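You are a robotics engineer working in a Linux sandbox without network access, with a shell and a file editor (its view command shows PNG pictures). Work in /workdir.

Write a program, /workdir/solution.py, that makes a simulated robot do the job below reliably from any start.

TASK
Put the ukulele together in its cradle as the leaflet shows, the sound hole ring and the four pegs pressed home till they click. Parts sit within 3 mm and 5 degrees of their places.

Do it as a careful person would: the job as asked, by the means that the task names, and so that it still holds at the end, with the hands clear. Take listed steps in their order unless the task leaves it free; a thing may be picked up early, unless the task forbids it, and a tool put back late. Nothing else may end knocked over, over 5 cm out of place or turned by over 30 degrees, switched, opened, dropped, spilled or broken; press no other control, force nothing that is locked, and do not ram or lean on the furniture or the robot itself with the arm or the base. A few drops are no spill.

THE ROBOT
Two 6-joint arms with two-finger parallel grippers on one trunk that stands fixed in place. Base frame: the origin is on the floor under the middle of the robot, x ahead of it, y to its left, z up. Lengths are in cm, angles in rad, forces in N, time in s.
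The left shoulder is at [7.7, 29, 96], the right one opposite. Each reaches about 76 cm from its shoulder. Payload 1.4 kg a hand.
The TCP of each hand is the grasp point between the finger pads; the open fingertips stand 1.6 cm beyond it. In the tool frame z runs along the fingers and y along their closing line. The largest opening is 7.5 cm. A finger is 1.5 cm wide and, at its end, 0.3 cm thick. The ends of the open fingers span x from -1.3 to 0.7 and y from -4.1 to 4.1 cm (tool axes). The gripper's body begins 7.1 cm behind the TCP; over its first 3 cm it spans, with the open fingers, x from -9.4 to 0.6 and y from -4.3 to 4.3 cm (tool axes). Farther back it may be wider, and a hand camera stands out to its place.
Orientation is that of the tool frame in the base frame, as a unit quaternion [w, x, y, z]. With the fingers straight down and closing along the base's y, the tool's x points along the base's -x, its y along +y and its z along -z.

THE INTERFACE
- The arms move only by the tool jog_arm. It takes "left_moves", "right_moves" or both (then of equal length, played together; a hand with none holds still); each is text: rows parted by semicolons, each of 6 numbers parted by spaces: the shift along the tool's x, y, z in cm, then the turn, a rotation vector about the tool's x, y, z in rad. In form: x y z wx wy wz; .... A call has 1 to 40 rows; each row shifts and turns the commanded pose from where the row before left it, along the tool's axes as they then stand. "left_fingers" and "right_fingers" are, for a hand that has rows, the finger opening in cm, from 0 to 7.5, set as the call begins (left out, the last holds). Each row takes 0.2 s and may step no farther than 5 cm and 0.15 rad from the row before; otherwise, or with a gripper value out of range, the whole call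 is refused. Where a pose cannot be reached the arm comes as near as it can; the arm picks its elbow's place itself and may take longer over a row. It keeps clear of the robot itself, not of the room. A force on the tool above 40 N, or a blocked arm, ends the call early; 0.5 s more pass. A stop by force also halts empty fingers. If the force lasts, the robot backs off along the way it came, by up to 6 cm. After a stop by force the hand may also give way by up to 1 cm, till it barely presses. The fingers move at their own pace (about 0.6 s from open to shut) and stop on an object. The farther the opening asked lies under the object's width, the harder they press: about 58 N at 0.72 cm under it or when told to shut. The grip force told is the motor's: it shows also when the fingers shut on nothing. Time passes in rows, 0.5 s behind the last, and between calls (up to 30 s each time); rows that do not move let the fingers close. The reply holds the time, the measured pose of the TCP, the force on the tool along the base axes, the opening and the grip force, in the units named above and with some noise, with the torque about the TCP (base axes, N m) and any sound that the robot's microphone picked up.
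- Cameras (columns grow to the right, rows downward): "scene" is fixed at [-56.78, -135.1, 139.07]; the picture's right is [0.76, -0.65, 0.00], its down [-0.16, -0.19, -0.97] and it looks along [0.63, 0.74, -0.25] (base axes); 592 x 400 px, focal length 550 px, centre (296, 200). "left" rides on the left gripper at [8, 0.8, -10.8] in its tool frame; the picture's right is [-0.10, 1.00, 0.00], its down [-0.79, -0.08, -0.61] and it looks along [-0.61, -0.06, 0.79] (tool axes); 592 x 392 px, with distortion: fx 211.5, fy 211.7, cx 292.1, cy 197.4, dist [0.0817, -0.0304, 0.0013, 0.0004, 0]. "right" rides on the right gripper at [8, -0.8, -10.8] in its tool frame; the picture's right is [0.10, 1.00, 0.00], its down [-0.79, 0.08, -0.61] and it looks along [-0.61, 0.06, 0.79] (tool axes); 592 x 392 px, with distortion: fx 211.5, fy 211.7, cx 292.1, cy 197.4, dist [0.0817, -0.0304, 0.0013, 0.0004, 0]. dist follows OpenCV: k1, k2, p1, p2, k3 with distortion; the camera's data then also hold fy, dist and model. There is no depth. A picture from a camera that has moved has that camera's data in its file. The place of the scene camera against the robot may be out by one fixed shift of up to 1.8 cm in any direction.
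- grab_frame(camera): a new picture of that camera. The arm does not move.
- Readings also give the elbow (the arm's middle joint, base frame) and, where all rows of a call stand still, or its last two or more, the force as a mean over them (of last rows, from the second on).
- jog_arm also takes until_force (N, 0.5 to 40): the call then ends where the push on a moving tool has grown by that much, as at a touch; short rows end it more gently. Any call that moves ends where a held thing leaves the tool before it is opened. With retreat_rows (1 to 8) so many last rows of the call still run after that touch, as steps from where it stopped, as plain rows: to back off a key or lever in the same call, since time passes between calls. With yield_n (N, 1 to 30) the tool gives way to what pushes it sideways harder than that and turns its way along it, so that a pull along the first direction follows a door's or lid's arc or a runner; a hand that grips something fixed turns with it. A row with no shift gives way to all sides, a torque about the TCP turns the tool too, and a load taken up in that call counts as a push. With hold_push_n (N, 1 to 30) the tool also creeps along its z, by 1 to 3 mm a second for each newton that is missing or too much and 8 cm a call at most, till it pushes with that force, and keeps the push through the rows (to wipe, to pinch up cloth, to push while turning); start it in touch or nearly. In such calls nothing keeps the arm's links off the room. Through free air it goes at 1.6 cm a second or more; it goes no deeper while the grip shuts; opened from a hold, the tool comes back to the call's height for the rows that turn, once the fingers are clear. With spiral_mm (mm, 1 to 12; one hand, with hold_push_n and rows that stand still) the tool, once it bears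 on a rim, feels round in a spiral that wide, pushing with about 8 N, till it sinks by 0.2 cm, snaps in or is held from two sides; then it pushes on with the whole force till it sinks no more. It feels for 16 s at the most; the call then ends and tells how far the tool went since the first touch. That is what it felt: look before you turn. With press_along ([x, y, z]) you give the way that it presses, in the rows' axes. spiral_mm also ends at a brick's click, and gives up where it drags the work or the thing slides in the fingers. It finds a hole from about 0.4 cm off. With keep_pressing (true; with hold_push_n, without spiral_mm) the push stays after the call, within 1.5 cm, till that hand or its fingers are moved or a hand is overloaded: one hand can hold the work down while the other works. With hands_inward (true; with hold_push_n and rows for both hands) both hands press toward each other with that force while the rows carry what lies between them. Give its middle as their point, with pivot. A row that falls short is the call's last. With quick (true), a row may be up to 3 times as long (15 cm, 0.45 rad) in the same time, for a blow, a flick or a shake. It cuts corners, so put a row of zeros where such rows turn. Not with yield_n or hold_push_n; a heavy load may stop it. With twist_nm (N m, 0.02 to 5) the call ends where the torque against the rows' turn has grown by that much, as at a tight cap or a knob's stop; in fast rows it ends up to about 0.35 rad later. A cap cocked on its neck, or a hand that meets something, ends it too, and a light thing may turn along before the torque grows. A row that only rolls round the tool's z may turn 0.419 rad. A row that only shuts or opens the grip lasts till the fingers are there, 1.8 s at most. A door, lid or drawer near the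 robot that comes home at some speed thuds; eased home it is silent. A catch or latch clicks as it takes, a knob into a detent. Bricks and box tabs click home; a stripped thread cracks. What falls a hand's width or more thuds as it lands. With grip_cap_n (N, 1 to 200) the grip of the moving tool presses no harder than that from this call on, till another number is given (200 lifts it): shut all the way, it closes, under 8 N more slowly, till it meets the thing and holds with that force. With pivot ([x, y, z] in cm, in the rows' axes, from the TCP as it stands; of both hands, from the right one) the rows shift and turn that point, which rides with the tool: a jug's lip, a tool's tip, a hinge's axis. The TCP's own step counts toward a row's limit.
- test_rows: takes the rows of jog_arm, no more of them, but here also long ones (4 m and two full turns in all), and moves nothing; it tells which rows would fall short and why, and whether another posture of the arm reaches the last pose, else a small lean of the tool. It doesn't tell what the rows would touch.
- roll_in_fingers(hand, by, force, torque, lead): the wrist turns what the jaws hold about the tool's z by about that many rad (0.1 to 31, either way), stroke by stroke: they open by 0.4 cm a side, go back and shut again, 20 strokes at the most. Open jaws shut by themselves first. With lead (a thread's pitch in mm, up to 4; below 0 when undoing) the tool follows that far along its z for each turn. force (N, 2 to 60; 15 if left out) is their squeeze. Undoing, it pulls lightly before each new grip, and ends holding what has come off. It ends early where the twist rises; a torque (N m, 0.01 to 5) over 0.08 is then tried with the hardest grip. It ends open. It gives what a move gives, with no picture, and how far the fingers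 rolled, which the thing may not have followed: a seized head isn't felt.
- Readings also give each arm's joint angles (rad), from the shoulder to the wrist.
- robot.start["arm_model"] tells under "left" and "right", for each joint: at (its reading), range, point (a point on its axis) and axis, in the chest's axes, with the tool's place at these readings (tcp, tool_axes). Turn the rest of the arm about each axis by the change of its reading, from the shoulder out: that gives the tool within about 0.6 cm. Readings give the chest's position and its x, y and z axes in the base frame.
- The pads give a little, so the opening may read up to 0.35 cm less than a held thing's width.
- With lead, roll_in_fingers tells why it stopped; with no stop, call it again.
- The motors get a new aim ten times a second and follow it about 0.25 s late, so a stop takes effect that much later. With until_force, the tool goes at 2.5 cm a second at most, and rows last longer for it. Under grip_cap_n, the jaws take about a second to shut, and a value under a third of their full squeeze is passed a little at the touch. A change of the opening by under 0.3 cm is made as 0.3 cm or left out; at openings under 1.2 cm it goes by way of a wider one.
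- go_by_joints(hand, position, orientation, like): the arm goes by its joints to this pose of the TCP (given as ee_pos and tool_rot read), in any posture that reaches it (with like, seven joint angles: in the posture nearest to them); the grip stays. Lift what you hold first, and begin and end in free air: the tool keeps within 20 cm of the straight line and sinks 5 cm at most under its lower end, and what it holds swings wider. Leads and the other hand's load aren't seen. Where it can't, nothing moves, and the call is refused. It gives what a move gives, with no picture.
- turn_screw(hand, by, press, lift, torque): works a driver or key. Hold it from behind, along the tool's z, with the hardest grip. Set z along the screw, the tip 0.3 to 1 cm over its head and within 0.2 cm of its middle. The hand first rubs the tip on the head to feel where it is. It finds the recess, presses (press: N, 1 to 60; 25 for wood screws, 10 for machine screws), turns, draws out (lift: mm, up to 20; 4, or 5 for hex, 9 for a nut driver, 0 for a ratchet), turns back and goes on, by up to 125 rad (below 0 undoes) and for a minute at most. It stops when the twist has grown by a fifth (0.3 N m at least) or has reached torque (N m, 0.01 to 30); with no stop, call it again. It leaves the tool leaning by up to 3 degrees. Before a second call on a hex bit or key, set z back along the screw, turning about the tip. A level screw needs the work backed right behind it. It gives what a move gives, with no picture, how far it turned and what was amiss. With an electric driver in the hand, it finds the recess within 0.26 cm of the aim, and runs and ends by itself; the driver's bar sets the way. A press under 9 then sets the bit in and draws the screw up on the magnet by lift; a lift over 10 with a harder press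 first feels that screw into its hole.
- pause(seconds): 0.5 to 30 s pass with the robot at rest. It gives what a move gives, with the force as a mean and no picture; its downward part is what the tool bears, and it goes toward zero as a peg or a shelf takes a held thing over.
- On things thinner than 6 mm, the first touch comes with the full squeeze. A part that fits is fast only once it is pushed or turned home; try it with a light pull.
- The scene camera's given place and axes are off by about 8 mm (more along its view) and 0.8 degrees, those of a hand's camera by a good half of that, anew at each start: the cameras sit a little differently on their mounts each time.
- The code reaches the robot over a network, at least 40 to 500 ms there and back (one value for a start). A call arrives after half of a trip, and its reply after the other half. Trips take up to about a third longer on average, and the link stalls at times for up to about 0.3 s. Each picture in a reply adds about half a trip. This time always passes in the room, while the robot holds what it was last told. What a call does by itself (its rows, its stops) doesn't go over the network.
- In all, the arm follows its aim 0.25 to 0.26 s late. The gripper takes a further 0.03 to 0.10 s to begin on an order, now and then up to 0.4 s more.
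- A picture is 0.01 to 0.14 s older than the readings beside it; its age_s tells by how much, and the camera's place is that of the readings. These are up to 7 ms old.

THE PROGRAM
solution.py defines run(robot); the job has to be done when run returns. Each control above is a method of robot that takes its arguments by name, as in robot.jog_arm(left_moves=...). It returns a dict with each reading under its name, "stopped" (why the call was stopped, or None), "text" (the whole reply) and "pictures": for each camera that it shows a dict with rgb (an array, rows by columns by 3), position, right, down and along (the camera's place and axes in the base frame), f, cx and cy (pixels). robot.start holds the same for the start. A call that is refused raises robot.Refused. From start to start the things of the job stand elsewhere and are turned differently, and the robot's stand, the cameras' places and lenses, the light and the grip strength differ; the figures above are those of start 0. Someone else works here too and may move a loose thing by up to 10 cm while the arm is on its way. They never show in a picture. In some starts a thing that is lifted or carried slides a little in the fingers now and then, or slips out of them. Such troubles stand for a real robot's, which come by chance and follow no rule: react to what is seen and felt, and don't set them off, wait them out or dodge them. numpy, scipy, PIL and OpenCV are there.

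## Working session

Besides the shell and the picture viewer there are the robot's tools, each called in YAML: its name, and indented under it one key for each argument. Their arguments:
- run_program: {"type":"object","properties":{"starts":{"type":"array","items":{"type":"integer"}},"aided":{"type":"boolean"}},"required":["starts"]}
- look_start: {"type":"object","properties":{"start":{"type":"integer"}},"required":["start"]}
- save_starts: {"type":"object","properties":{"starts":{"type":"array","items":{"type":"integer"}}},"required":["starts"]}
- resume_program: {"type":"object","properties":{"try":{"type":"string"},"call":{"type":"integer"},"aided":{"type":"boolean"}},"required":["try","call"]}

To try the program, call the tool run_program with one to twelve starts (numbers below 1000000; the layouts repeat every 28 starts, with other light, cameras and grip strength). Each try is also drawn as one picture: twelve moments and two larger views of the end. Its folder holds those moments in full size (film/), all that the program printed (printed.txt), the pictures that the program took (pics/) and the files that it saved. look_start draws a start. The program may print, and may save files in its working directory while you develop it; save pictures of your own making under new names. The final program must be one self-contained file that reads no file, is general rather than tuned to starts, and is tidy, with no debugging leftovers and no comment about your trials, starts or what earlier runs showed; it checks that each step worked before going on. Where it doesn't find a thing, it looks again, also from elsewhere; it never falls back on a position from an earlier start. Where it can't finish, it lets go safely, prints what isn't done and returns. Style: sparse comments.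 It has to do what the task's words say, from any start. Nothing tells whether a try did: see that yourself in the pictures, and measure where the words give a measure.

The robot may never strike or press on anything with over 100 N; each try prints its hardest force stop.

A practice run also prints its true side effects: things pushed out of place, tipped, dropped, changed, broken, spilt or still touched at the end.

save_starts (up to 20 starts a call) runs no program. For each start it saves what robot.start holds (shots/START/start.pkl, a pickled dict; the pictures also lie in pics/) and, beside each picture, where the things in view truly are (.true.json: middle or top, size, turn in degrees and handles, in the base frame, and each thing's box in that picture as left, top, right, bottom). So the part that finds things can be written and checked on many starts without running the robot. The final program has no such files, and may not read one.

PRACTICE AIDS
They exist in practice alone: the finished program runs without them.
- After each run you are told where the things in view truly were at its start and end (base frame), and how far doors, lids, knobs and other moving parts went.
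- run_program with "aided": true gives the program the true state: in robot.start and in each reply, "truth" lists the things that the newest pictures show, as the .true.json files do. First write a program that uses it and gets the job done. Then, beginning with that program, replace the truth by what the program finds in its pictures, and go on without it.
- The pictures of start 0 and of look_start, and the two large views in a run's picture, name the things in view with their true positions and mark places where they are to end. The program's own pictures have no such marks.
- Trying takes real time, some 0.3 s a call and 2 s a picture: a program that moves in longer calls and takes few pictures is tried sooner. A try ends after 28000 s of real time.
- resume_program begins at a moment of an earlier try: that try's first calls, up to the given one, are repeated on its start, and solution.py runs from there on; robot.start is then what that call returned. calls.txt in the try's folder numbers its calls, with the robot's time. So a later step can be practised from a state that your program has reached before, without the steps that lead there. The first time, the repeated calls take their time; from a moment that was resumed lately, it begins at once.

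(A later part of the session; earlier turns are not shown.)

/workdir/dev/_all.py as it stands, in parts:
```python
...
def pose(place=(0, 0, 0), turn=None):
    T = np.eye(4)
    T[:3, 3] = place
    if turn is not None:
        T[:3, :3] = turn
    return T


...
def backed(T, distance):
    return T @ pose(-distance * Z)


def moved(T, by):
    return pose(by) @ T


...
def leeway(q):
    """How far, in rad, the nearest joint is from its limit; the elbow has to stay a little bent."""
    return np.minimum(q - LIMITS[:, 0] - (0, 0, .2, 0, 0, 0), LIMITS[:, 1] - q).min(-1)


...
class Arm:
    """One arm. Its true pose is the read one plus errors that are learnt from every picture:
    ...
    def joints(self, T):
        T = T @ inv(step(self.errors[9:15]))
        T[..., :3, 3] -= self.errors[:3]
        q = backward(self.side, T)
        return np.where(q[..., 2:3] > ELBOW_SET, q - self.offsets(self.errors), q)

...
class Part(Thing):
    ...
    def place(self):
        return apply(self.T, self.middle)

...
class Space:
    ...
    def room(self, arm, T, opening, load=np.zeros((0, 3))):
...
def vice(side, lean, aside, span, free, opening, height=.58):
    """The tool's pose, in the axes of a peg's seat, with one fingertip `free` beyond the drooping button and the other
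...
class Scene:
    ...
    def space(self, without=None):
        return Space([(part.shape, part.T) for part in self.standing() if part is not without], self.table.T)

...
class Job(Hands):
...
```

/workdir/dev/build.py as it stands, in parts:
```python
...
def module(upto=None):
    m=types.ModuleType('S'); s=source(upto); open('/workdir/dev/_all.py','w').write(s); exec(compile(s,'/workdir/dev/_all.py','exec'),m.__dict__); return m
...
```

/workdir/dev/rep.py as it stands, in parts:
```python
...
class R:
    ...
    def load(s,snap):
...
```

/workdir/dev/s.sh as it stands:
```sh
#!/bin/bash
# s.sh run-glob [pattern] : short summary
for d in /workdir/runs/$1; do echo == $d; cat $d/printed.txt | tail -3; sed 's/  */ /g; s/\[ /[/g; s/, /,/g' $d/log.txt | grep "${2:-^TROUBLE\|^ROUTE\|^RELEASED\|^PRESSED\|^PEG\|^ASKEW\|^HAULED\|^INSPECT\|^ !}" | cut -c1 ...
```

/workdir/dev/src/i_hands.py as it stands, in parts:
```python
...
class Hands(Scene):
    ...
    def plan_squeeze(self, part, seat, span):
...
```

```bash
cd /workdir/dev; cat src/g_space.py
```

```text
# ---------------------------------------------------------------- room to move

CELL, CORNER, GRID = .1, np.array([-45, -80]), (800, 1350)
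MARGINS, TRUNK = (.1, .2, .4, .8), (16, 24)
# The leaflet, and the leads that lie on either side of the board: x, y and height.
KEEP_OUT = ((15.5, 19, -34, 9, 4), (19, 30, -34, 9, 25), (-1.2, 30, 29.7, 55, .4), (-1.2, 30, -80, -57.6, .4))


def cells(points):
    i, j = np.moveaxis(((points[..., :2] - CORNER) / CELL).astype(int), -1, 0)
    return np.clip(i, 0, GRID[0] - 1), np.clip(j, 0, GRID[1] - 1)


def stamp(heights, shape, T):
    corners = apply(T, shape.points)
    (i0, i1), (j0, j1) = cells(np.array([corners.min(0) - .3, corners.max(0) + .5]))
    plan = np.stack(np.meshgrid(np.arange(i0, i1), np.arange(j0, j1), indexing='ij'), -1)
    eye = corners.mean(0) + 300 * Z
    rays = np.c_[(plan.reshape(-1, 2) + .5) * CELL + CORNER - eye[:2], np.full(plan.size // 2, -300.)]
    depth = shape.cast(apply(inv(T), eye), rays @ T[:3, :3])[0].reshape(plan.shape[:2])
    heights[i0:i1, j0:j1] = np.maximum(heights[i0:i1, j0:j1], eye[2] - 300 * depth)


def fill(heights, outline, z):
    cv2.fillConvexPoly(heights, np.int32((outline - CORNER) / CELL)[:, ::-1].copy(), float(z))


def fixed_heights():
    heights = np.full(GRID, TABLE_Z, np.float32)
    fill(heights, rectangle(-22.5, 9.5, -54, 26), 0)
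    for name, shape in [*FIXTURES.items(), ('body', SHAPES['body'])]:
        if name not in ('table', 'board'):
            stamp(heights, shape, np.eye(4))
    return heights


def hand_points():
    """Points on the fingertips and on the rest of the hand; the fourth number is the side that they open to."""
    def finger(levels):
        for z, side in itertools.product(levels, (-1, 1)):
            back, thick = (np.interp(z, (-5.5, -1.13, 1.49), values) for values in ((-6.25, -2.84, -.58), (2.56, .73, .26)))
            yield from ((x, side * y, z, side) for x in np.linspace(back, .62, 3 if z > -2 else 4) for y in (0, thick))

    carriers = [(x, side * 3.3, z, side) for x in (-9, -6, -3, .9) for z in (-6, -9) for side in (-1, 1)]
    palm = [(x, y, z, 0) for x in (-9.4, -4, .9) for y in (-4.7, -1.6, 1.6, 4.7) for z in (-7, -10)]
    camera = [(x, y, z, 0) for x, z in ((4, -11), (7, -10), (9, -9.8), (10.4, -11.4), (10, -13)) for y in (-2, 0, 2)]
    return np.array(list(finger((1.49, .9, .1)))), np.array([*finger((-1.13, -2.5, -4, -5.5)), *carriers, *palm, *camera])


FIXED_HEIGHTS = fixed_heights()
TIPS, HULL = hand_points()


class Space:
    """The heights of all that is in the way, widened by several margins."""

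    def __init__(self, placed, table):
        self.heights = FIXED_HEIGHTS.copy()
        for *sides, z in KEEP_OUT:
            fill(self.heights, apply(table, level(rectangle(*sides), 0))[:, :2], z)
        for shape, T in placed:
            stamp(self.heights, shape, T)
        widened = lambda r: cv2.dilate(self.heights, np.ones((2 * round(r / CELL) + 1,) * 2, np.uint8))
        self.fine = [widened(r) - .04 for r in MARGINS]
        self.coarse = [widened(3 * r) + 1.5 * r for r in MARGINS]

    @staticmethod
    def clear(maps, points):
        """How many of the margins each set of points keeps."""
        where = cells(points)
        return sum((points[..., 2] > m[where]).all(-1) for m in maps)

    def room(self, arm, T, opening, load=np.zeros((0, 3))):
        place = lambda p: p @ np.swapaxes(T[:, :3, :3], 1, 2) + T[:, None, :3, 3]
        opened = lambda p: place(p[:, :3] + np.multiply.outer(opening * np.ones(len(T)) / 2, np.outer(p[:, 3], Y)))
        wrist = place(-TOOL[None])
        ahead = unit((wrist - shoulder(arm.side) - arm.errors[:3]) * (1, 1, 0))
        ahead = unit(np.cross(np.cross(T[:, None, :3, 2], ahead), T[:, None, :3, 2]))
        motors = [wrist + reach * ahead + 4 * d for reach in (0, 6) for d in (-Z, X, -X, Y, -Y)]
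        hull = np.concatenate([opened(HULL), *motors], 1)
        at_trunk = (abs(hull[..., :2] - arm.errors[:2]) < TRUNK).all(-1).any(-1)
        return np.minimum(self.clear(self.fine, np.concatenate([opened(TIPS), place(load)], 1)), self.clear(self.coarse, hull)) * ~at_trunk


# ---------------------------------------------------------------- planning

GAP, HOVER = .6, 5.5
FINGERTIPS, TIP = np.array([(0, 0, 1.2)]), np.array([.6, 0, 1.49])
# Fixtures by which a hand can hold the board: the fingertips' place, the width, a cost.
HANDLES = dict(left=[((x, 20.5, .25), 1.6, cost) for x, cost in ((-4.6, .1), (-3.5, 0), (-2.4, .1), (2.8, .3), (4, .3))] + [((-18, 19.5, .2), 1., .8)],
               right=[((x, -27, z), 2.09, .2 * abs(x)) for x in (-1.5, 0, 1.5) for z in (1.8, 2.6)] + [((-16.5, -33, 1.), 2.04, 0)] +
                     [((x + .5, -45.62, .25), .84, -1.5) for x in PEG_RESTS[:2]])
HAND_LINES = (20, -27)
CRAMPED = np.array([np.inf, 2.2, 1, .3, 0])
Route = collections.namedtuple('Route', 'cost arm grasp target')


def opening_for(width, gap=GAP):
    return np.minimum(width + 2 * gap, 7.5)


def strain(arm, poses, checks=()):
    """Cost of holding each of many stacks of tool poses; infinite out of reach or in collision."""
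    slack = np.min([leeway(arm.joints(T)) for T in poses], 0)
    cost = np.where(slack > .02, 14 * np.maximum(.35 - slack, 0) ** 2, np.inf)
    for space, T, opening in checks:
        able = np.isfinite(cost)
        cost[able] += CRAMPED[space.room(arm, T[able], np.broadcast_to(opening, cost.shape)[able])] / len(checks)
    return cost


def strain_lying(arm, grasps, chosen, T, space=None, taking=True):
    """Cost of the chosen grasps on a part that lies at T (one pose or many)."""
    tool = T[..., None, :, :] @ (grasps.approach if taking else grasps.T)[chosen]
    checks = [(space, backed(tool, d), opening_for(grasps.span[chosen])) for d in ((0, 1.2) if space else ())]
    return strain(arm, [tool, backed(tool, HOVER), moved(tool, 2.5 * Z)], checks)


def strain_seated(arm, seat, space):
    """For each grasp, the least cost of fitting the part with it, and the part's turn in the seat for that."""
    grasps, turns = GRASPS[seat.kind], np.array(SYMMETRIES.get(seat.kind, [np.eye(4)]))
    tool = (seat.T @ turns)[:, None] @ grasps.T
    ends = [moved(tool, -d * seat.way) for d in (dict(ring=.6, peg=.9).get(seat.kind, .28), seat.entry + 1)]
    opening = opening_for(grasps.width, .35)
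    leant = (seat.T @ pose(turn=rot(NUT_TILT * (seat.kind == 'nut'))) @ turns)[:, None] @ grasps.T
    cost = strain(arm, [tool, leant, ends[1], backed(ends[0], 3)], [(space, T, opening) for T in ends])
    cost[:, ~grasps.final] = np.inf
    return cost.min(0), turns[cost.argmin(0)]


def free_spots(part, space, turn):
    """Poses in which the part can be put down on the board, and what it costs that they are cramped."""
    points = (part.shape.points - part.middle) @ turn.T
    height = -points[:, 2].min()
    spots = np.array([pose((x, y, height), rot(a * DEG * Z) @ turn) @ pose(-part.middle)
                      for x in np.arange(-19, -8, 2) for y in np.arange(-40, 23, 3) for a in range(0, 360, 30)])
    points = part.shape.points[::1 + len(points) // 150] @ np.swapaxes(spots[:, :3, :3], 1, 2) + spots[:, None, :3, 3]
    on_board = (abs(points[..., :2] - (-13.75, -14)) < (7.75, 39)).all((1, 2))
    room = space.clear(space.coarse, points + 1.25 * Z) * (space.clear(space.fine, points + .1 * Z) == 4) * on_board
    return spots[room > 0], CRAMPED[room[room > 0]] / 2


def lies_on_side(part):
    return part.name in THIN and abs(part.T[2, 2]) < .6


def laid(part):
    """How a part is turned when it is put down. A peg held on edge is leant, so that it topples when let go."""
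    angle = np.sign(part.T[2, 1]) * (60 if part.name == 'peg' else 90) * DEG
    return rot(angle * X) if lies_on_side(part) else RESTING[part.name][0]


def plan(arms, part, seat, space, later=None):
    """The best next move of a part: into its seat, or to a spot on the board from which that is easier.

    With `later`, the arms as they will stand to the board when the part is fitted, it is always to a spot.
    """
    grasps = GRASPS[part.name]
    on_floor = part.points[:, 2].min() < .3
    usable = (grasps.up @ part.T[2, :3] > .6) & (on_floor | (part.T[2, 2] < .97) | (grasps.span == grasps.width))
    if part.name == 'nut' and not on_floor:
        usable &= grasps.width < 3  # by its ends it would take the fretboard along
    upright = np.flatnonzero(usable)
    take, fit, routes = {}, {}, [Route(np.inf, None, None, None)]
    for arm, fitter in zip(arms, later or arms):
        tried = sum(1.2 * (norm(grasps.approach - grasps.approach[k]).sum(1) < 1.2) for other, k in part.tried if other is arm)
        take[arm] = np.full(len(grasps.T), np.inf)
        take[arm][upright] = (grasps.cost + tried)[upright] + strain_lying(arm, grasps, upright, part.T, space)
        cost, turns = strain_seated(fitter, seat, space)
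        k = (take[arm] + cost).argmin()
        routes += [] if later else [Route(take[arm][k] + cost[k], arm, k, (seat, turns[k]))]
        fit[fitter] = cost + grasps.cost + np.where(grasps.up[:, 2] > .6, 0, np.inf)
    best = min(routes, key=lambda route: route.cost)
    if best.cost < 3.5 or seat.holds(part) and (np.isfinite(best.cost) or part.name == 'peg'):
        return best

    def leg(costs, spots, space=None):
        table = np.full((len(spots), len(arms), len(grasps.T)), np.inf)
        for k, (arm, cost) in enumerate(costs.items()):
            chosen = np.argsort(cost)[:60]
            table[:, k, chosen] = cost[chosen] + strain_lying(arm, grasps, chosen, spots, space, False)
        return table.reshape(len(spots), len(arms) * len(grasps.T))

    ways = [(RESTING[part.name][0], fit)]
    if lies_on_side(part) and part.name == 'peg':
        ways = [(laid(part), fit)]
    elif lies_on_side(part):
        raising = (grasps.up @ part.T[2, :3] > .6) & (grasps.T[:, 2, 2] < -.75) & (grasps.width > 3) & (grasps.span == grasps.width)
        ways.append((laid(part), dict.fromkeys(arms, np.where(raising, 8, np.inf))))
    for turn, onward in ways:
        spots, extra = free_spots(part, space, turn)
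        lying = spots @ pose(turn=turn.T) if part.name == 'peg' else spots
        extra = extra + 2.5 + .004 * norm(part.place - spots[:, :3, :3] @ part.middle - spots[:, :3, 3])
        first = np.argsort(extra + leg(take, spots).min(1) + leg(onward, lying).min(1).clip(0, 20))[:80]
        put, total = leg(take, spots[first], space), extra[first] + leg(onward, lying[first], space).min(1).clip(0, 20)
        for spot, costs, rest in zip(spots[first], put, total):
            k, grasp = divmod(costs.argmin(), len(grasps.T))
            routes.append(Route(costs.min() + rest, arms[k], grasp, spot))
    return min(routes, key=lambda route: route.cost)


def vice(side, lean, aside, span, free, opening, height=.58):
    """The tool's pose, in the axes of a peg's seat, with one fingertip `free` beyond the drooping button and the other
    at a height over the shaft, in the slot of the head. `span` is the distance from the slot's wall to the button's end."""
    low = np.interp(span - BUTTON_TO_SLOT, (2.2, 2.9, 3.4), (.25, .62, 1))
    slope = np.arcsin((height / np.cos(lean * DEG) + low) / opening)
    R = rot(-slope * Y) @ np.array([side * Y, side * X, -Z]).T @ rot(lean * DEG * Y)
    return pose((BUTTON_TO_SLOT - 7.3 - span - free, 0, -low) + R @ (aside, side * opening / 2, -1.55), R)


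def plan_haul(arm, shifts, space):
    """The best hold on the board for sliding it along x by two shifts: its cost, shift, pose and width."""
    shift_at = np.poly1d(np.polyfit(HAND_LINES, shifts, 1))
    options = [(shift_at(place[1]), pose(place - R @ TIP, R), width, cost) for place, width, cost in HANDLES[arm.name]
               for R in (leaning(0, lean * DEG) for lean in range(10, 50, 5))]
    shifts, poses, widths, costs = map(np.array, zip(*options))
    ends = np.array([moved(T, shift * X) for T, shift in zip(poses, shifts)])
    costs = costs - 6 * poses[:, 2, 2] + strain(arm, [backed(T, d) for T in (poses, ends) for d in (0, 3)],
                                                [(space, T, opening_for(widths)) for T in (poses, backed(poses, 1.2))])
    return [values[costs.argmin()] for values in (costs, shifts, poses, widths)]
```

```bash
cd /workdir/dev; cat src/h_scene.py; cat src/f_parts.py
```

```text
# ---------------------------------------------------------------- the scene

PARK = ((22, 42, 99), 30, 0)
SEARCHED = ((4, 21), (-10, 22), (-15, -5), (-13, -24), (11, 13), (-5, -46), (3, -25), (12, 0), (-24, 5), (2, -48), (-24, -30), (0, 0))


def poses_of(bodies):
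    return {body: (body.T, body.cov) for body in bodies}


def restore(poses):
    for body, (T, cov) in poses.items():
        body.move_to(T)
        body.cov = cov


class Scene:
    """What is known of the kit, and the moves that serve to see it."""

    def __init__(self, robot):
        self.robot, self.arms = robot, [Arm(robot, name) for name in SIDES]
        self.arms[0].partner, self.arms[1].partner = self.arms[::-1]
        self.body = Part('body')
        self.body.found = True
        self.fixtures = [Thing(name, shape, mute=name in ('table', 'rails')) for name, shape in FIXTURES.items()] + [self.body]
        self.parts = [Part(kind) for kind in ('neck', 'fretboard', 'ring', 'bridge', 'peg', 'peg', 'peg', 'peg', 'nut', 'saddle')]
        self.table, self.neck = self.named('table'), self.named('neck')
        self.views, self.random = [], np.random.default_rng(0)

    def named(self, name):
        return next(thing for thing in self.fixtures + self.parts if thing.name == name)

    def standing(self):
        return [part for part in self.parts if part.found and not part.riding]

    def things(self, arm):
        return self.fixtures + self.standing() + ([arm.held] if arm.held else []) + hand_things(arm.opening)

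    def space(self, without=None):
        return Space([(part.shape, part.T) for part in self.standing() if part is not without], self.table.T)

    def picture(self, arm):
        view = View(self.robot.grab_frame(camera=arm.name)['pictures'][arm.name], arm.T, arm.mount)
        view.cov, view.opening = arm.doubt()[1] + spread(.1, .2), arm.opening
        dump(self, arm, view) #DEV
        return view

    def station(self, arm, place, heading, lean):
        """Goes to a pose given in the base frame, well above the table."""
        arm.swing(backward(arm.side, pose(np.multiply(place, (1, arm.side, 1)), leaning(heading * arm.side * DEG, lean * DEG))), 7.5)

    def locate(self, arm):
        """Finds the camera's place on the hand and the board's place before the arm."""
        for place, lean in (((40, 25, 97), 16), ((36, 18, 102), 10), ((42, 32, 104), 8), ((34, 26, 96), 24)):
            self.station(arm, place, 0, lean)
            view, hand = self.picture(arm), hand_things(arm.opening)
            start, cov = view.T, view.cov
            fingers, mounts, view.mount = hand_things(arm.opening, False), [], np.eye(4)
            for x, z in itertools.product((-.4, .4), (-1.3, 0, 1.3)):
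                view.T, view.cov = arm.mount @ pose((0, x, z)), spread(.5, .25)
                mounts.append((agreement(view.fit(fingers, [view], (16, 10, 6, 3, 2)), fingers)[0], view.T))
            share, view.mount = max(mounts, key=lambda mount: mount[0])
            log('mount', share, gap(arm.mount, view.mount)) #DEV
            for seed in range(3 * (share > .75)):
                view.T, view.cov = start, cov
                align_by_colour(view, hand, seed)
                view.cov = spread(1.5, 3)
                view.fit(self.fixtures + hand, [view], (16, 10))
                view.cov = spread(1., 2)
                if agreement(view.fit(self.fixtures + hand, [view], (10, 6, 3)), self.fixtures)[0] > .6:
                    arm.mount = view.mount
                    arm.learn(view.T, view.cov)
                    arm.mismatches = 0
                    self.views.append(view)
                    log('located', arm.name, arm.errors[:3], arm.errors[3:9] / DEG) #DEV
                    return
        raise Trouble('the board was not found')

    def park(self, arm):
        T = arm.pose_at(backward(arm.side, pose(np.multiply(PARK[0], (1, arm.side, 1)), leaning(PARK[1] * arm.side * DEG, 0))))
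        if norm(gap(arm.T, T)[:3]) > 3:
            self.travel(arm, T, alone=False)

    @staticmethod
    def raised(arm, T, height, room):
        """Joint angles for a pose above T, drawn toward the shoulder or away from it as the reach and the room demand."""
        inward = unit((shoulder(arm.side) + arm.errors[:3] - T[:3, 3]) * (1, 1, 0))
        poses = np.array([moved(T, height * (Z + share * inward)) for share in (0, .15, .3, .6, -.3, -.6)])
        options = arm.joints(poses)
        return options[np.argmax(np.minimum(leeway(options), .1) + .14 * (room(poses) > 0))]

    def travel(self, arm, T, opening=None, alone=True):
        """Takes the hand to a pose, over whatever lies between; to be alone, it sends the other one aside."""
        if alone:
            self.park(arm.partner)
        space, goal = self.space(), arm.joints(T)
        load = apply(arm.held.T, arm.held.shape.points) if arm.held else np.zeros((0, 3))
        room_at, best = lambda poses: space.room(arm, moved(poses, -1.2 * Z), max(arm.opening, opening or 0), load), None
        for up, down in sorted(itertools.product((0, 3, 6, 10, 15), repeat=2), key=sum):
            stops = [self.raised(arm, arm.T, up, room_at), self.raised(arm, T, down, room_at)]
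            poses = np.array([arm.pose_at(q) for q in np.linspace(*stops, 4 + int(abs(stops[1] - stops[0]).max() / .06))])
            room = room_at(poses).min()
            if leeway(stops[1]) > -.05 and (leeway(stops[0]) > -.05 or not up) and (best is None or room > best[0]):
                best = room, up, down, stops
                if room == len(MARGINS):
                    break
        if best is None or best[0] < 1:
            raise Trouble('there is no free way for the %s hand' % arm.name)
        _, up, down, stops = best
        log('travel', arm.name, best[:3], T[:3, 3]) #DEV
        if up:
            arm.line(arm.pose_at(stops[0]), 2.5)
        arm.swing(stops[1] if down else goal, opening)
        if down:
            arm.line(T, 2.)

    def match(self, view, things, free):
        """Fits a view and the free parts; where that is poor, again with a wider reach or with the neck swung in its joint."""
        only = self.fixtures + [thing for part in free for thing in part.group()]
        before, swinging, best = poses_of([view, *free]), self.neck.seat and self.neck in free, (-1,)
        for reaches, swing in [((12, 6, 3, 2), 0), ((24, 16, 10, 6, 3, 2), 0)] + [((12, 6, 3, 2), a) for a in (-1.2, 1.2, -2.4, 2.4) if swinging]:
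            restore(before)
            self.neck.move_to(self.neck.T @ pose(turn=rot(swing * DEG * Z)))
            view.cov = view.cov * (reaches[0] / 12) ** 3
            result = view.fit(things, [view, *free], reaches, only)
            share, count = agreement(result, {*self.fixtures, *(part for part in free if not part.riding and result[part][0] > .5)})
            share = (share * count + .6 * 8) / (count + 8)  # a picture of the bare table neither agrees nor disagrees
            score = min(share, result[self.neck][0] if swinging and result[self.neck][1] > 40 else 1)
            if score > best[0] + .04:
                best = score, share, result, poses_of(before)
            if score > .55:
                break
        restore(best[3])
        return best[1:3]

    def look(self, arm, *focus):
        """Takes a picture and corrects the arm's pose and the near parts' by it; the parts in focus have to show."""
        view, things = self.picture(arm), self.things(arm)
        riders = [rider for part in [self.body, *self.parts] for rider in part.riders]
        free = [part for part in [self.body, *self.parts] if part in things and part not in riders and
                (part in focus or part.riding or view.range_of(part) < 30)]
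        for part in free:
            part.expect(part in focus)
        before = poses_of([view, *free])
        share, result = self.match(view, things, free)
        log('look', arm.name, share, gap(before[view][0], view.T) * (1, 1, 1, 57, 57, 57), *['%s %.2f %d' % (p.name, *result[p]) for p in free]) #DEV
        if share < .45:
            restore(before)
            snap(view, things) #DEV
            arm.mismatches += 1
            raise Trouble('a picture does not match the scene')
        arm.mismatches = 0
        arm.learn(view.T, view.cov)
        self.views = self.views[-5:] + [view]
        if arm.held: log('  held', gap(before[arm.held][0], arm.held.T) * (1, 1, 1, 57, 57, 57), apply(arm.T @ arm.held.T, arm.held.middle), np.arcsin((arm.T @ arm.held.T)[2, :2]) / DEG, truth(arm.held)) #DEV
        for part in free:
            if part is not self.body and not part.seat and result[part][0] < (.35 if part.riding and part.name == 'nut' else .7) and result[part][1] > 12:
                self.refit(view, things, part, *result[part], *before[part])
        snap(view, things) #DEV
        for part in focus:
            if not part.found:
                raise Trouble('the %s is not where it was' % part.name)
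        return view

    def refit(self, view, things, part, share, count, T, cov):
        """Tries wider for a part that fits badly, and gives it up if it is clearly gone."""
        best = share, part.T, part.cov
        part.move_to(T)
        part.cov = cov + part.slide(.4, 16) if part.riding else cov
        if not part.riding:
            part.loosen(.4, 6 if part.name not in ('neck', 'fretboard') else 2)
        starts = [(T @ step(d), part.cov) for d in (np.zeros(6), *self.random.multivariate_normal(np.zeros(6), part.cov, 7))]
        starts += [(H, spread(.1, 4)) for H in HOLDERS['peg'] if part.name == 'peg' and not part.riding and norm(gap(H, T)[:3]) < 1]
        for start, part.cov in starts:
            part.move_to(start)
            share, seen = view.fit(things, [part], (10, 6, 3, 2), part.group())[part]
            if part.riding:
                share = share * min(seen / count, 1) - norm(gap(T, part.T)[3:]) / (80 * DEG) - norm(part.place - apply(T, part.middle)) / 6
            if share > best[0] + .08:
                best = share, part.T, part.cov
        share, T, part.cov = best
        part.move_to(T)
        there, shown = presence(view, things, part)
        log('  refit', part.name, share, there, shown) #DEV
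        if shown > .3 and (share < .35 or share < .55 and there < .4):
            self.lose(part)

    def lose(self, part):
        part.last_seen = next((apply(arm.T, part.place) for arm in self.arms if arm.held is part), part.place)
        part.found, self.views = False, self.views[-1:]

    def face(self, part, view):
        """Turns a part that looks much alike from both sides round, if the picture speaks for that."""
        things, T, options = self.fixtures + self.standing() + hand_things(view.opening), part.T, []
        for turn in HALF_TURNS[:2]:
            part.T, part.cov = T @ turn, part.doubt(.1, 1)
            share = view.fit(things, [part], (3, 2), [part])[part][0]
            options.append((share + min(presence(view, things, part)[0], 1), part.T))
        log('  face', options[0][0], options[1][0]) #DEV
        part.T = options[int(options[1][0] > options[0][0] + .08)][1]

    def guesses(self, part, view, known):
        """Poses that a missing part may have, with the height of what it would lie on: first its holders, then by colour."""
        yield [(T, None) for T in HOLDERS.get(part.name, []) if all(norm(T[:3, 3] - other.T[:3, 3]) > 1 for other in self.standing())]
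        heights = self.space().heights
        for floors in [(0, TABLE_Z)] + [(TOP, TOP + .56)] * (part.handled and part.name != 'neck'):
            evidence, found = unexplained(view, known, part.name in THIN and floors[0] == 0), []
            for floor, turn in itertools.product(floors, RESTING[part.name]):
                allowed = lambda plan: ~kept_out(plan, self.table.T) & ((floor <= 0) | (abs(heights[cells(plan)] - floor) < .35))
                found += [(T, floor) for T in candidates(view, evidence, part.shape, turn, floor, allowed, 4)]
            yield found

    def spot(self, part, view):
        """The best pose that one picture offers for a missing part: its score, the pose, its covariance and flatness."""
        known, best = self.fixtures + self.standing() + hand_things(view.opening), (0,)
        for guesses in self.guesses(part, view, known):
            for part.T, floor in guesses:
                level = part.floor()
                if floor in (0, TABLE_Z) and level not in (floor, None):
                    continue
                part.flat, part.cov = floor is None or level == floor and part.name not in ('neck', 'peg'), part.doubt(.03, .3)
                part.loosen(*((.1, 1) if floor is None else (.6, 3 if part.name in ('neck', 'fretboard') else 9)))
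                share, count = view.fit(known + [part], [part], (4, 2) if floor is None else (10, 6, 3, 2), [part], 2)[part]
                there, shown = presence(view, known + [part], part)
                score = share * min(there / .75, 1) * min(shown / .6, 1) * min(count / 25, 1) * min(42 / view.range_of(part), 1) ** .5
                if kept_out(part.place[:2], self.table.T, 1.3 * (part.name in THIN)) or part.name == 'saddle' and floor is None and there < .7:
                    score = 0
                if score > best[0] and not any(norm(part.place - place) < 1.5 for place in part.not_at):
                    best = score, part.T, part.cov, part.flat
            if best[0] > .75:
                break
        return best

    def viewpoint(self, point, nearest, along):
        """An arm and a pose from which its camera has a free and near view of a point, from above or along a direction."""
        space, options = self.space(), []
        for arm in self.arms:
            heading = np.arctan2(*(point - shoulder(arm.side) - arm.errors[:3])[1::-1])
            draws = self.random.uniform((-.6, -.15, .15, nearest), (.6, .9, .62, 44), (400, 4))
            turns = np.array([leaning(heading + a, lean) for a, lean, _, _ in draws])
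            rays = (turns @ rot(-draws[:, 2:3] * Y))[..., 2]
            poses = np.array([pose(point - d * ray - R @ arm.mount[:3, 3], R) for R, ray, d in zip(turns, rays, draws[:, 3])])
            sight = point - rays[:, None] * np.arange(1.5, 16, .5)[:, None]
            able = (leeway(arm.joints(poses)) > .1) & (space.room(arm, moved(poses, -2.5 * Z), 7.5) == len(MARGINS))
            cost = draws[:, 3] + rays @ (14 * Z if along is None else -45 * along) + 30 * (sight[..., 2] < space.heights[cells(sight)]).any(1) + 5 * abs(draws[:, 0])
            cost += 6 * (norm(arm.T[:3, 3] - poses[:, :3, 3]) > 30) + 12 * (norm(arm.T[:3, 3] - poses[:, :3, 3]) < 5)
            options += [(c, arm, T) for c, T in zip(cost[able], poses[able])]
        if not options:
            raise Trouble('a place cannot be looked at')
        return min(options, key=lambda option: option[0])[1:]

    def look_at(self, point, *focus, nearest=19, along=None):
        arm, T = self.viewpoint(np.array(point, float), nearest, along)
        self.travel(arm, T, 7.5)
        return self.look(arm, *focus)

    def glance(self, point):
        try:
            return [self.look_at(point)]
        except Trouble:
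            if any(arm.mismatches > 1 for arm in self.arms):
                raise
            return []

    def find(self, part, looks=40):
        """Seeks a part in the latest pictures, then in new ones from all over the board.

        A weak find, and a thin part outside its holder, count only if a second picture shows the same.
        """
        places = [np.r_[place, 0] if place[0] < 10 else apply(self.table.T, (*place, 0)) for place in SEARCHED]
        homes = [apply(T, part.middle) for T in HOLDERS.get(part.name, [])]
        if part.last_seen is not None:
            places = sorted(places + [part.last_seen], key=lambda place: norm(place - part.last_seen))
        part.not_at, suspect, views = part.not_at[-2:], None, self.views
        for k in range(looks):
            score, *found = max([(0,)] + [self.spot(part, view) for view in views], key=lambda result: result[0])
            middle = apply(found[0], part.middle) if score > .45 else None
            log('find', part.name, score, middle) #DEV
            again = suspect is not None and middle is not None and norm(middle - suspect) < 1.5
            plain = part.name not in THIN or middle is not None and any(norm(middle - home) < .5 for home in homes)
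            if score > .6 and again or score > .72 and plain:
                part.found, (part.T, part.cov, part.flat) = True, found
                return True
            if suspect is not None:
                part.not_at.append(suspect)
            if k % 14 == 13:
                part.not_at = []
            suspect = None if again else middle
            if suspect is None:
                places.append(places.pop(0))
            views = self.glance(places[-1] if suspect is None else suspect)
        return False


SNAPS = [0] #DEV
DUMPS = [] #DEV
def dump(job, arm, view): #DEV
    DUMPS.append(dict(arm=arm.name, snap=SNAPS[0] + 1, T=view.T, cov=view.cov, mount=view.mount, opening=view.opening, table=job.table.T, parts=[(p.T, p.cov, p.found, p.riding, p.flat, p.seat and job.seats.index(p.seat)) for p in job.parts + [job.body]], truth=TRUTH.get('now'))) #DEV
def snap(view, things): #DEV
    import sys; sys.path.insert(0, '/workdir/dev'); import viz #DEV
    SNAPS[0] += 1; cv2.imwrite('o%03d.jpg' % SNAPS[0], viz.overlay(None, view, things, 2, spacing=3)); log('  snap', SNAPS[0]) #DEV
# ---------------------------------------------------------------- the kit

PADS = np.array([0, 0, 1.2])
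THIN = ('nut', 'saddle', 'peg')
HALF_TURNS = [pose(turn=rot(np.pi * axis)) for axis in (0 * Z, Z, X, Y)]
RESTING = {kind: [rot(angle * DEG * X) for angle in dict(neck=[5], nut=[0, 90], saddle=[0, 90]).get(kind, [0])] for kind in SHAPES}
# A peg lies on its rest, or its button has slid off to one side.
PEG_LIES = [np.eye(4)] + [turned_about(-1.2 * X, rot(side * 8 * DEG * Z) @ rot(-6 * DEG * Y) @ rot(side * 72 * DEG * X)) for side in (-1, 1)]
HOLDERS = dict(neck=[pose((-16.5, -17.95, NECK_DEPTH))], fretboard=[pose((-18, 19.41, .8))], nut=[pose((-3.5, 20.5, .75))],
               saddle=[pose((4, 20.5, .75))], peg=[pose((x, -44.4, 1.6), rot(np.pi / 2 * Z)) @ T for T in PEG_LIES for x in PEG_RESTS])
NUT_TILT = 8 * DEG * X
FIRM = dict(peg=(.04, .35), nut=(.08, 2.5))  # how little these slide in the fingers from picture to picture
SYMMETRIES = dict(ring=[pose(turn=rot(a * DEG * Z)) for a in range(0, 360, 15)], peg=HALF_TURNS[::2], nut=HALF_TURNS[:2], saddle=HALF_TURNS[:2])


class Part(Thing):
    def __init__(self, kind):
        super().__init__(kind, SHAPES[kind])
        self.found, self.flat, self.handled, self.seat = False, False, False, None
        self.last_seen, self.not_at, self.tried, self.put_off = None, [], [], 0
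        self.middle = (self.shape.low + self.shape.high) / 2

    def doubt(self, shift, turn, upright=True):
        """Covariance of the pose from deviations about the part's middle, in the axes it is given in or its own."""
        R = self.T[:3, :3].T if upright else np.eye(3)
        A = np.block([[R, np.cross(np.eye(3), self.middle) @ R], [np.zeros((3, 3)), R]])
        return A @ spread(shift, turn) @ A.T

    def loosen(self, shift, turn):
        """Allows for a move; a part that lies flat can only slide."""
        freedom = .08 if self.flat else 1
        self.cov = self.cov + self.doubt((shift, shift, shift * freedom), (turn * freedom, turn * freedom, turn))

    def slide(self, shift, turn):
        """Covariance of the pose of a part that may have slid between the pads."""
        R = self.T[:3, :3].T
        A = np.block([[R, R @ np.cross(np.eye(3), PADS - self.T[:3, 3])], [np.zeros((3, 3)), R]])
        return A @ spread((shift, .03, shift), (.6, turn, .6)) @ A.T

    def expect(self, watched):
        """Allows for what the part may have done since the last picture."""
        if self.riding:
            self.cov = self.slide(*FIRM[self.name]) if self.name in FIRM else self.cov + self.slide(.1, 4)
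        elif self.name == 'body':
            self.move_to(step(.7 * gap(np.eye(4), self.T) * (1, 1, 0, 0, 0, 1)))
            self.cov = spread((.1, .1, .01), (.03, .1, 1)) if watched else spread((.05, .05, .01), (.03, .05, .2))
        elif self.seat:
            yaw = np.clip(gap(self.seat.T, self.T)[5], -3 * DEG, 3 * DEG)
            self.move_to(self.seat.T @ pose(turn=rot(yaw * Z)))
            self.cov = spread((.04, .08, .03), (.2, .6, 2) if watched else (.15, .5, .3))
        else:
            self.loosen(*((.1, 1.) if watched else (.02, .2)))

    @property
    def points(self):
        return apply(self.T, self.shape.points)

    @property
    def place(self):
        return apply(self.T, self.middle)

    def floor(self):
        """The height of the board or the table, if all of the part is over one of them."""
        over = (abs(self.points[:, :2] - (-6.5, -14)) < (16, 40)).all(1)
        return 0 if over.all() else None if over.any() else TABLE_Z


# How far a part may seem off its place, along the seat's axes and in degrees: to be home, and to be on its way there.
HOME = dict(fretboard=(.4, .45, .22, 3), nut=(.16, .3, .2, 10), bridge=(.35, .35, .22, 4), saddle=(.35, .3, .2, 8))
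STARTED = dict(neck=(1, .6, 3, 9), fretboard=(.25, .3, .42, 3), nut=(1.6, .25, .4, 12), ring=(.3, .3, .75, 7),
               bridge=(.25, .25, .42, 5), saddle=(.25, .2, .4, 8), peg=(4.5, .8, .8, 20))


class Seat:
    """Where a part belongs on its carrier. It goes in along `way` and engages `entry` cm before it is home.
    `probes` are the points of the part that have to meet. `felt` tells that it was felt or heard to go home."""

    def __init__(self, kind, carrier, T, entry, probes, way=-Z):
        self.kind, self.carrier, self.local, self.entry = kind, carrier, T, entry
        self.probes, self.local_way = np.array(probes, float), way
        self.part, self.felt, self.presses = None, False, 0

    @property
    def T(self):
        return self.carrier.T @ self.local

    @property
    def way(self):
        return self.T[:3, :3] @ self.local_way

    def turn_of(self, T):
        """Of the ways round that the part may sit, the nearest to a pose."""
        return min(SYMMETRIES.get(self.kind, [np.eye(4)]), key=lambda turn: norm(gap(self.T @ turn, T)[3:]))

    def misfit(self, part):
        """How far a part's middle is off its place along the seat's axes, and by how many degrees it is turned."""
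        angles = gap(self.T @ self.turn_of(part.T), part.T)[3:] * (1, 1, self.kind != 'ring')
        return np.r_[apply(inv(self.T), part.place) - part.middle, norm(angles) / DEG]

    def holds(self, part, limits=STARTED):
        return (abs(self.misfit(part)) < limits[self.kind]).all()

    def hanging(self, peg):
        """The pose of a peg that sits in this hole as deep as it seems to, drooping a little."""
        left = -self.misfit(peg)[0]
        droop = np.interp(left, (2.2, 2.85, 3.3), (1, 5, 9)) * DEG
        return self.T @ turned_about(-3.8 * X, rot(-droop * Y)) @ pose(-left * X) @ self.turn_of(peg.T)


def seats_of(body, neck, bridge):
    """In the leaflet's order."""
    seats = [Seat('neck', body, pose((0, -12, TOP)), NECK_DEPTH, [(0, 0, -NECK_DEPTH), (0, 1.5, -NECK_DEPTH)]),
             Seat('fretboard', neck, pose(), .52, [(0, y, 0) for y in NECK_PINS]),
             Seat('nut', neck, pose((0, np.mean(GROOVE), -.32)), .84, [(-1.8, 0, 0), (1.8, 0, 0)]),
             Seat('ring', body, pose((0, SOUND_HOLE_Y, TOP)), .78, [(0, 0, -.78)]),
             Seat('bridge', body, pose((0, BRIDGE_PIN[1], TOP)), .52, [(-BRIDGE_PIN[0], 0, 0), (BRIDGE_PIN[0], 0, 0)]),
             Seat('saddle', bridge, pose((0, -.51, .3)), .5, [(-2.2, 0, 0), (2.2, 0, 0)])]
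    for k in (0, 2, 1, 3):
        T = pose((0, PEG_HOLES[k], PEG_HOLE_Z)) @ HALF_TURNS[k % 2] @ pose((4.38 - HEAD_HALF) * X)
        seats.append(Seat('peg', neck, T, 4.38, [(0, 0, 0)], X))
    return seats


class Grasps:
    """Poses of the tool in a part's axes, with the part's width between the pads, a cost, the part's axis that
    points up, and whether the grasp serves to fit the part. The hand may approach askew, with a wider span:
    the closing fingers then turn a light part in line."""

    def __init__(self, kind):
        self.rows = []
        getattr(self, kind)()
        self.T, self.approach, self.width, self.span, self.cost, self.up, self.final = map(np.array, zip(*self.rows))

    def add(self, centre, closing, width, height, bite, cost=0., tilts=(0,), tilt_cost=0., up=Z, final=True, watch=None,
            skew=np.eye(4), spare=0.):
        """Grasps across a section of the part; the fingers end `bite` below its top, lean about
        their closing line and may be tilted about the part's length. The camera should stand toward `watch`."""
        pad = np.array([(x, 0, z) for z in np.linspace(-1, 1.5, 26) for x in np.linspace(-.6 - .86 * (1.5 - z), .6, 15)])
        for y, tilt, lean in itertools.product((closing, -closing), sorted({s * t for t in tilts for s in (-1, 1)}), np.arange(-60, 61, 7.5)):
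            B = np.array([np.cross(up, y), y, -up]).T @ rot(tilt * DEG * X)
            c, s, turned = np.cos(tilt * DEG), abs(np.sin(tilt * DEG)), pad @ rot(lean * DEG * Y).T
            depth = turned[:, 2] - turned[:, 2].max() + bite
            shift = (-turned[(depth > 0) & (depth < height), 0].mean(), 0, (width * s - height * c) / 2 + bite - turned[:, 2].max())
            T = pose(centre + B @ shift, B @ rot(lean * DEG * Y))
            unseen = 0 if watch is None else max(9 - (apply(T, (8, 0, -10.8)) - centre) @ watch, 0)
            across, total = width * c + height * s, cost + tilt_cost * abs(tilt) + (lean / 55) ** 2 + .2 * unseen
            self.rows.append((T, skew @ T, across, across + spare, total, up, final))

    def neck(self):
        for y in (-2, -3, -4.5, -6, -9, -12):
            self.add((0, y, -.35), X, 4.4 + .044 * y, .7, 1.2, .25 * abs(y + 2), (0, 7), .12, watch=Y)

    def fretboard(self):
        for y in (-2.5, -5, -7.5, -10, -12.5):
            self.add((0, y, .26), X, 4.38 + .046 * y, .52, .38, .1 * abs(y + 7.5), (0, 7), .08)

    def strip(self, length, thickness, bite):
        middle = itertools.product([0], (0, 15, -15, 30, -30), (0, 12, -12, 24, -24, 36, -36))
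        ends = itertools.product((length / 3, -length / 3), (0, 15, -15), (24, -24, 36, -36))
        for x, yaw, tilt in (*middle, *ends):
            self.add((x, 0, .55), Y, thickness, 1.1, bite, .08 * abs(yaw) + .06 * abs(tilt), final=not x,
                     skew=turned_about((x, 0, .75), rot(yaw * DEG * Z) @ rot(tilt * DEG * X)), spare=.025 * abs(yaw) + .006 * abs(tilt))
        self.add((0, 0, .55), X, length, 1.1, .6, 1., final=length > 4)
        for up, flip in itertools.product((Y, -Y), (0, np.pi)):
            for yaw in (0, 8, -8):
                self.add((0, 0, .92), X, length, thickness, thickness - .02, 1. + .15 * abs(yaw), up=up, final=False,
                         skew=turned_about(.55 * Z, rot((flip + yaw * DEG) * Y)), spare=.02 * abs(yaw))
        for up, yaw in itertools.product((Y, -Y), (0, 15, -15, 30, -30)):
            self.add((0, 0, .55), Z, 1.1, thickness, thickness - .02, 1. + .08 * abs(yaw), up=up, final=False,
                     skew=turned_about(.55 * Z, rot(yaw * DEG * Y)), spare=.025 * abs(yaw))

    def nut(self):
        self.strip(3.6, .51, .27)

    def saddle(self):
        self.strip(4.4, .3, .42)

    def ring(self):
        for a in range(0, 180, 15):
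            self.add((0, 0, .16), rot(a * DEG * Z)[0], 5.6, .32, .6)

    def bridge(self):
        self.add((0, 0, .4), Y, 2.18, .8, .62)
        self.add((0, 0, .4), X, 6.8, .8, .62, 2.)
        for x in (-1.6, 1.6):
            self.add((x, 0, .4), Y, 2.18, .8, .62, .6)

    def peg(self):
        self.add((-6.3, 0, 0), Y, 1.9, .64, .62)
        self.add((-3.1, 0, 0), Y, .65, .65, .62, 3., (0, 12, 24, 36), .02, final=False)
        for up, tilt in itertools.product((Y, -Y), (0, 15, -15, 30, -30)):
            self.add((-6.3, 0, 0), Z, .63, 1.9, .65, 1. + .03 * abs(tilt), up=up, final=False,
                     skew=pose(turn=rot(tilt * DEG * X)), spare=.025 * abs(tilt))


GRASPS = {kind: Grasps(kind) for kind in SHAPES if kind != 'body'}
```

```bash
cd /workdir/dev; export PYTHONPATH=.:$PYTHONPATH; cat > /tmp/t3.py <<'E'
import pickle,numpy as np,build,itertools
S=build.module()
np.set_printoptions(precision=2,suppress=True,linewidth=200)
for run,k in (('044_start21',6),('044_start12',6)):
    ck=pickle.load(open('/workdir/runs/%s/ck%d.pkl'%(run,k),'rb'))
    S.Arm.__init__=lambda s,r,n:vars(s).update(ck['arms'][n=='right'],robot=r,held=None)
    job=S.Job(None)
    for p,v in zip(job.parts+[job.body],ck['parts']): vars(p).update(v,seat=None,riders=[])
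    S.log=lambda *a:print(*a)
    pegs=[p for p in job.parts if p.name=='peg']
    print([p.place for p in pegs])
    loose=[p for p in pegs if p.place[2]<3]
    for seat,peg in list(zip(job.seats[8:],loose)):
        peg.T=seat.T@S.pose(-3*S.X); arm,hold=job.plan_squeeze(peg,seat,7.1)
        sp=job.space()
        for sizes,b in (((7.1,.6,7.5,1.3),2.5),((7.1,.6,7.5,1.3),.7),((7.1,.6,7.5,1.3),0),((6.99,.08,7.5,1.2),0),((6.99,.08,7.5,.58),0),((6.7,0,7.5,.58),0),((4.03,0,4.16),0)):
            T=S.backed(seat.T@S.vice(*hold,*sizes),b)
            print(sizes,b,S.leeway(arm.joints(T)).round(3),arm.joints(T),sp.room(arm,S.moved(T[None],-1.2*S.Z),7.5),sp.room(arm,T[None],7.5))
        peg.T=seat.T
E
python /tmp/t3.py; ./s.sh '044_start*' 'SQUEEZE\|TROUBLE' 200
```

```text
[array([  5.92, -47.9 ,   1.67]), array([  1.76, -47.92,   1.67]), array([ -0.71, -37.38,   4.64]), array([ -0.86, -33.21,   4.65])]
SQUEEZE 0.5091302908013984 right [-1.  22.5  0. ] 6.7
(7.1, 0.6, 7.5, 1.3) 2.5 -0.223 [0.07 1.42 0.24 1.76 1.16 1.6 ] [4] [4]
(7.1, 0.6, 7.5, 1.3) 0.7 -0.117 [-0.    1.41  0.32  1.63  1.16  1.6 ] [0] [4]
(7.1, 0.6, 7.5, 1.3) 0 -0.015 [0.01 1.36 0.45 1.55 1.16 1.6 ] [0] [3]
(6.99, 0.08, 7.5, 1.2) 0 0.142 [0.01 1.23 0.71 1.39 1.16 1.61] [0] [0]
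(6.99, 0.08, 7.5, 0.58) 0 0.362 [0.01 1.1  0.97 1.17 1.17 1.61] [0] [0]
(6.7, 0, 7.5, 0.58) 0 0.423 [0.01 1.05 1.06 1.11 1.17 1.61] [0] [0]
(4.03, 0, 4.16) 0 0.347 [0.01 1.07 1.02 1.19 1.16 1.61] [0] [0]
SQUEEZE 1.3115878705363286 right [-1.  22.5  0.3] 6.7
(7.1, 0.6, 7.5, 1.3) 2.5 -0.253 [-0.01  1.42  0.24  1.79  1.19  1.52] [4] [4]
(7.1, 0.6, 7.5, 1.3) 0.7 -0.219 [0.01 1.45 0.24 1.75 1.18 1.54] [0] [4]
(7.1, 0.6, 7.5, 1.3) 0 -0.09 [-0.07  1.41  0.36  1.62  1.18  1.52] [0] [3]
(6.99, 0.08, 7.5, 1.2) 0 0.092 [-0.07  1.25  0.68  1.44  1.18  1.52] [0] [0]
(6.99, 0.08, 7.5, 0.58) 0 0.316 [-0.07  1.11  0.95  1.22  1.18  1.52] [0] [0]
(6.7, 0, 7.5, 0.58) 0 0.378 [-0.07  1.06  1.04  1.16  1.18  1.52] [0] [0]
(4.03, 0, 4.16) 0 0.302 [-0.07  1.08  1.    1.23  1.18  1.52] [0] [0]
[array([  5.97, -47.9 ,   1.66]), array([  1.79, -47.93,   1.67]), array([ -1.24, -33.23,   4.67]), array([ -1.16, -37.41,   4.66])]
SQUEEZE 1.7203937020570943 right [ -1. -15.   0.] 6.7
(7.1, 0.6, 7.5, 1.3) 2.5 -0.286 [0.03 1.37 0.24 1.82 1.83 1.58] [0] [0]
(7.1, 0.6, 7.5, 1.3) 0.7 -0.255 [0.02 1.39 0.24 1.79 1.83 1.58] [0] [2]
(7.1, 0.6, 7.5, 1.3) 0 -0.243 [0.02 1.41 0.24 1.78 1.83 1.57] [0] [2]
(6.99, 0.08, 7.5, 1.2) 0 -0.224 [0.02 1.4  0.24 1.76 1.83 1.57] [0] [0]
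(6.99, 0.08, 7.5, 0.58) 0 0.15 [-0.07  1.12  0.78  1.38  1.84  1.6 ] [0] [0]
(6.7, 0, 7.5, 0.58) 0 0.226 [-0.07  1.05  0.9   1.31  1.84  1.6 ] [0] [0]
(4.03, 0, 4.16) 0 0.142 [-0.07  1.09  0.84  1.39  1.84  1.6 ] [0] [0]
SQUEEZE 1.4009625076794743 right [ 1.  22.5  0. ] 6.7
(7.1, 0.6, 7.5, 1.3) 2.5 -0.276 [ 0.16  1.43  0.24  1.81  1.92 -1.43] [0] [0]
(7.1, 0.6, 7.5, 1.3) 0.7 -0.243 [ 0.15  1.46  0.24  1.78  1.93 -1.44] [0] [0]
(7.1, 0.6, 7.5, 1.3) 0 -0.231 [ 0.14  1.47  0.24  1.77  1.93 -1.45] [0] [0]
(6.99, 0.08, 7.5, 1.2) 0 -0.107 [ 0.05  1.38  0.4   1.64  1.94 -1.41] [0] [0]
(6.99, 0.08, 7.5, 0.58) 0 0.189 [ 0.05  1.17  0.82  1.35  1.95 -1.4 ] [0] [0]
(6.7, 0, 7.5, 0.58) 0 0.258 [ 0.06  1.11  0.92  1.28  1.95 -1.4 ] [0] [0]
(4.03, 0, 4.16) 0 0.18 [ 0.06  1.14  0.88  1.35  1.94 -1.4 ] [0] [0]
== /workdir/runs/044_start12
SQUEEZE 0.36 right [1.00 22.50 0.00] 6.70
SQUEEZE at [-2.97 0.14 -0.19 6.57] T[44.0,-31.0,79.3] y-97.0 t95 T[49.1,-24.6,78.7] y-95.0 t0
SQUEEZE 0.35 right [1.00 22.50 0.00] 6.70
SQUEEZE at [-2.96 0.13 -0.18 7.29] T[43.8,-35.2,79.3] y-97.0 t95 T[49.2,-24.6,78.7] y-95.0 t0
SQUEEZE 1.34 right [-1.00 7.50 0.00] 6.70
TROUBLE fill there is no free way for the right hand
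SQUEEZE 1.33 right [-1.00 15.00 0.00] 6.70
TROUBLE fill there is no free way for the right hand
SQUEEZE 1.29 right [-1.00 7.50 0.00] 6.70
TROUBLE fill there is no free way for the right hand
== /workdir/runs/044_start21
SQUEEZE 0.40 right [-1.00 -22.50 0.00] 6.70
SQUEEZE at [-2.97 0.02 -0.20 5.26] T[44.7,-16.0,79.3] y-95.0 t95 T[49.6,-9.5,78.7] y-93.0 t0
SQUEEZE 0.39 right [-1.00 -22.50 0.00] 6.70
SQUEEZE at [-3.07 0.12 -0.34 6.24] T[44.6,-20.3,79.2] y-93.0 t96 T[49.8,-9.5,78.7] y-93.0 t0
SQUEEZE 0.50 right [1.00 -30.00 0.00] 6.70
TROUBLE fill there is no free way for the right hand
SQUEEZE 0.41 right [1.00 -22.50 0.00] 6.70
TROUBLE fill there is no free way for the right hand
SQUEEZE 0.45 right [1.00 -22.50 0.00] 6.70
TROUBLE fill there is no free way for the right hand
```

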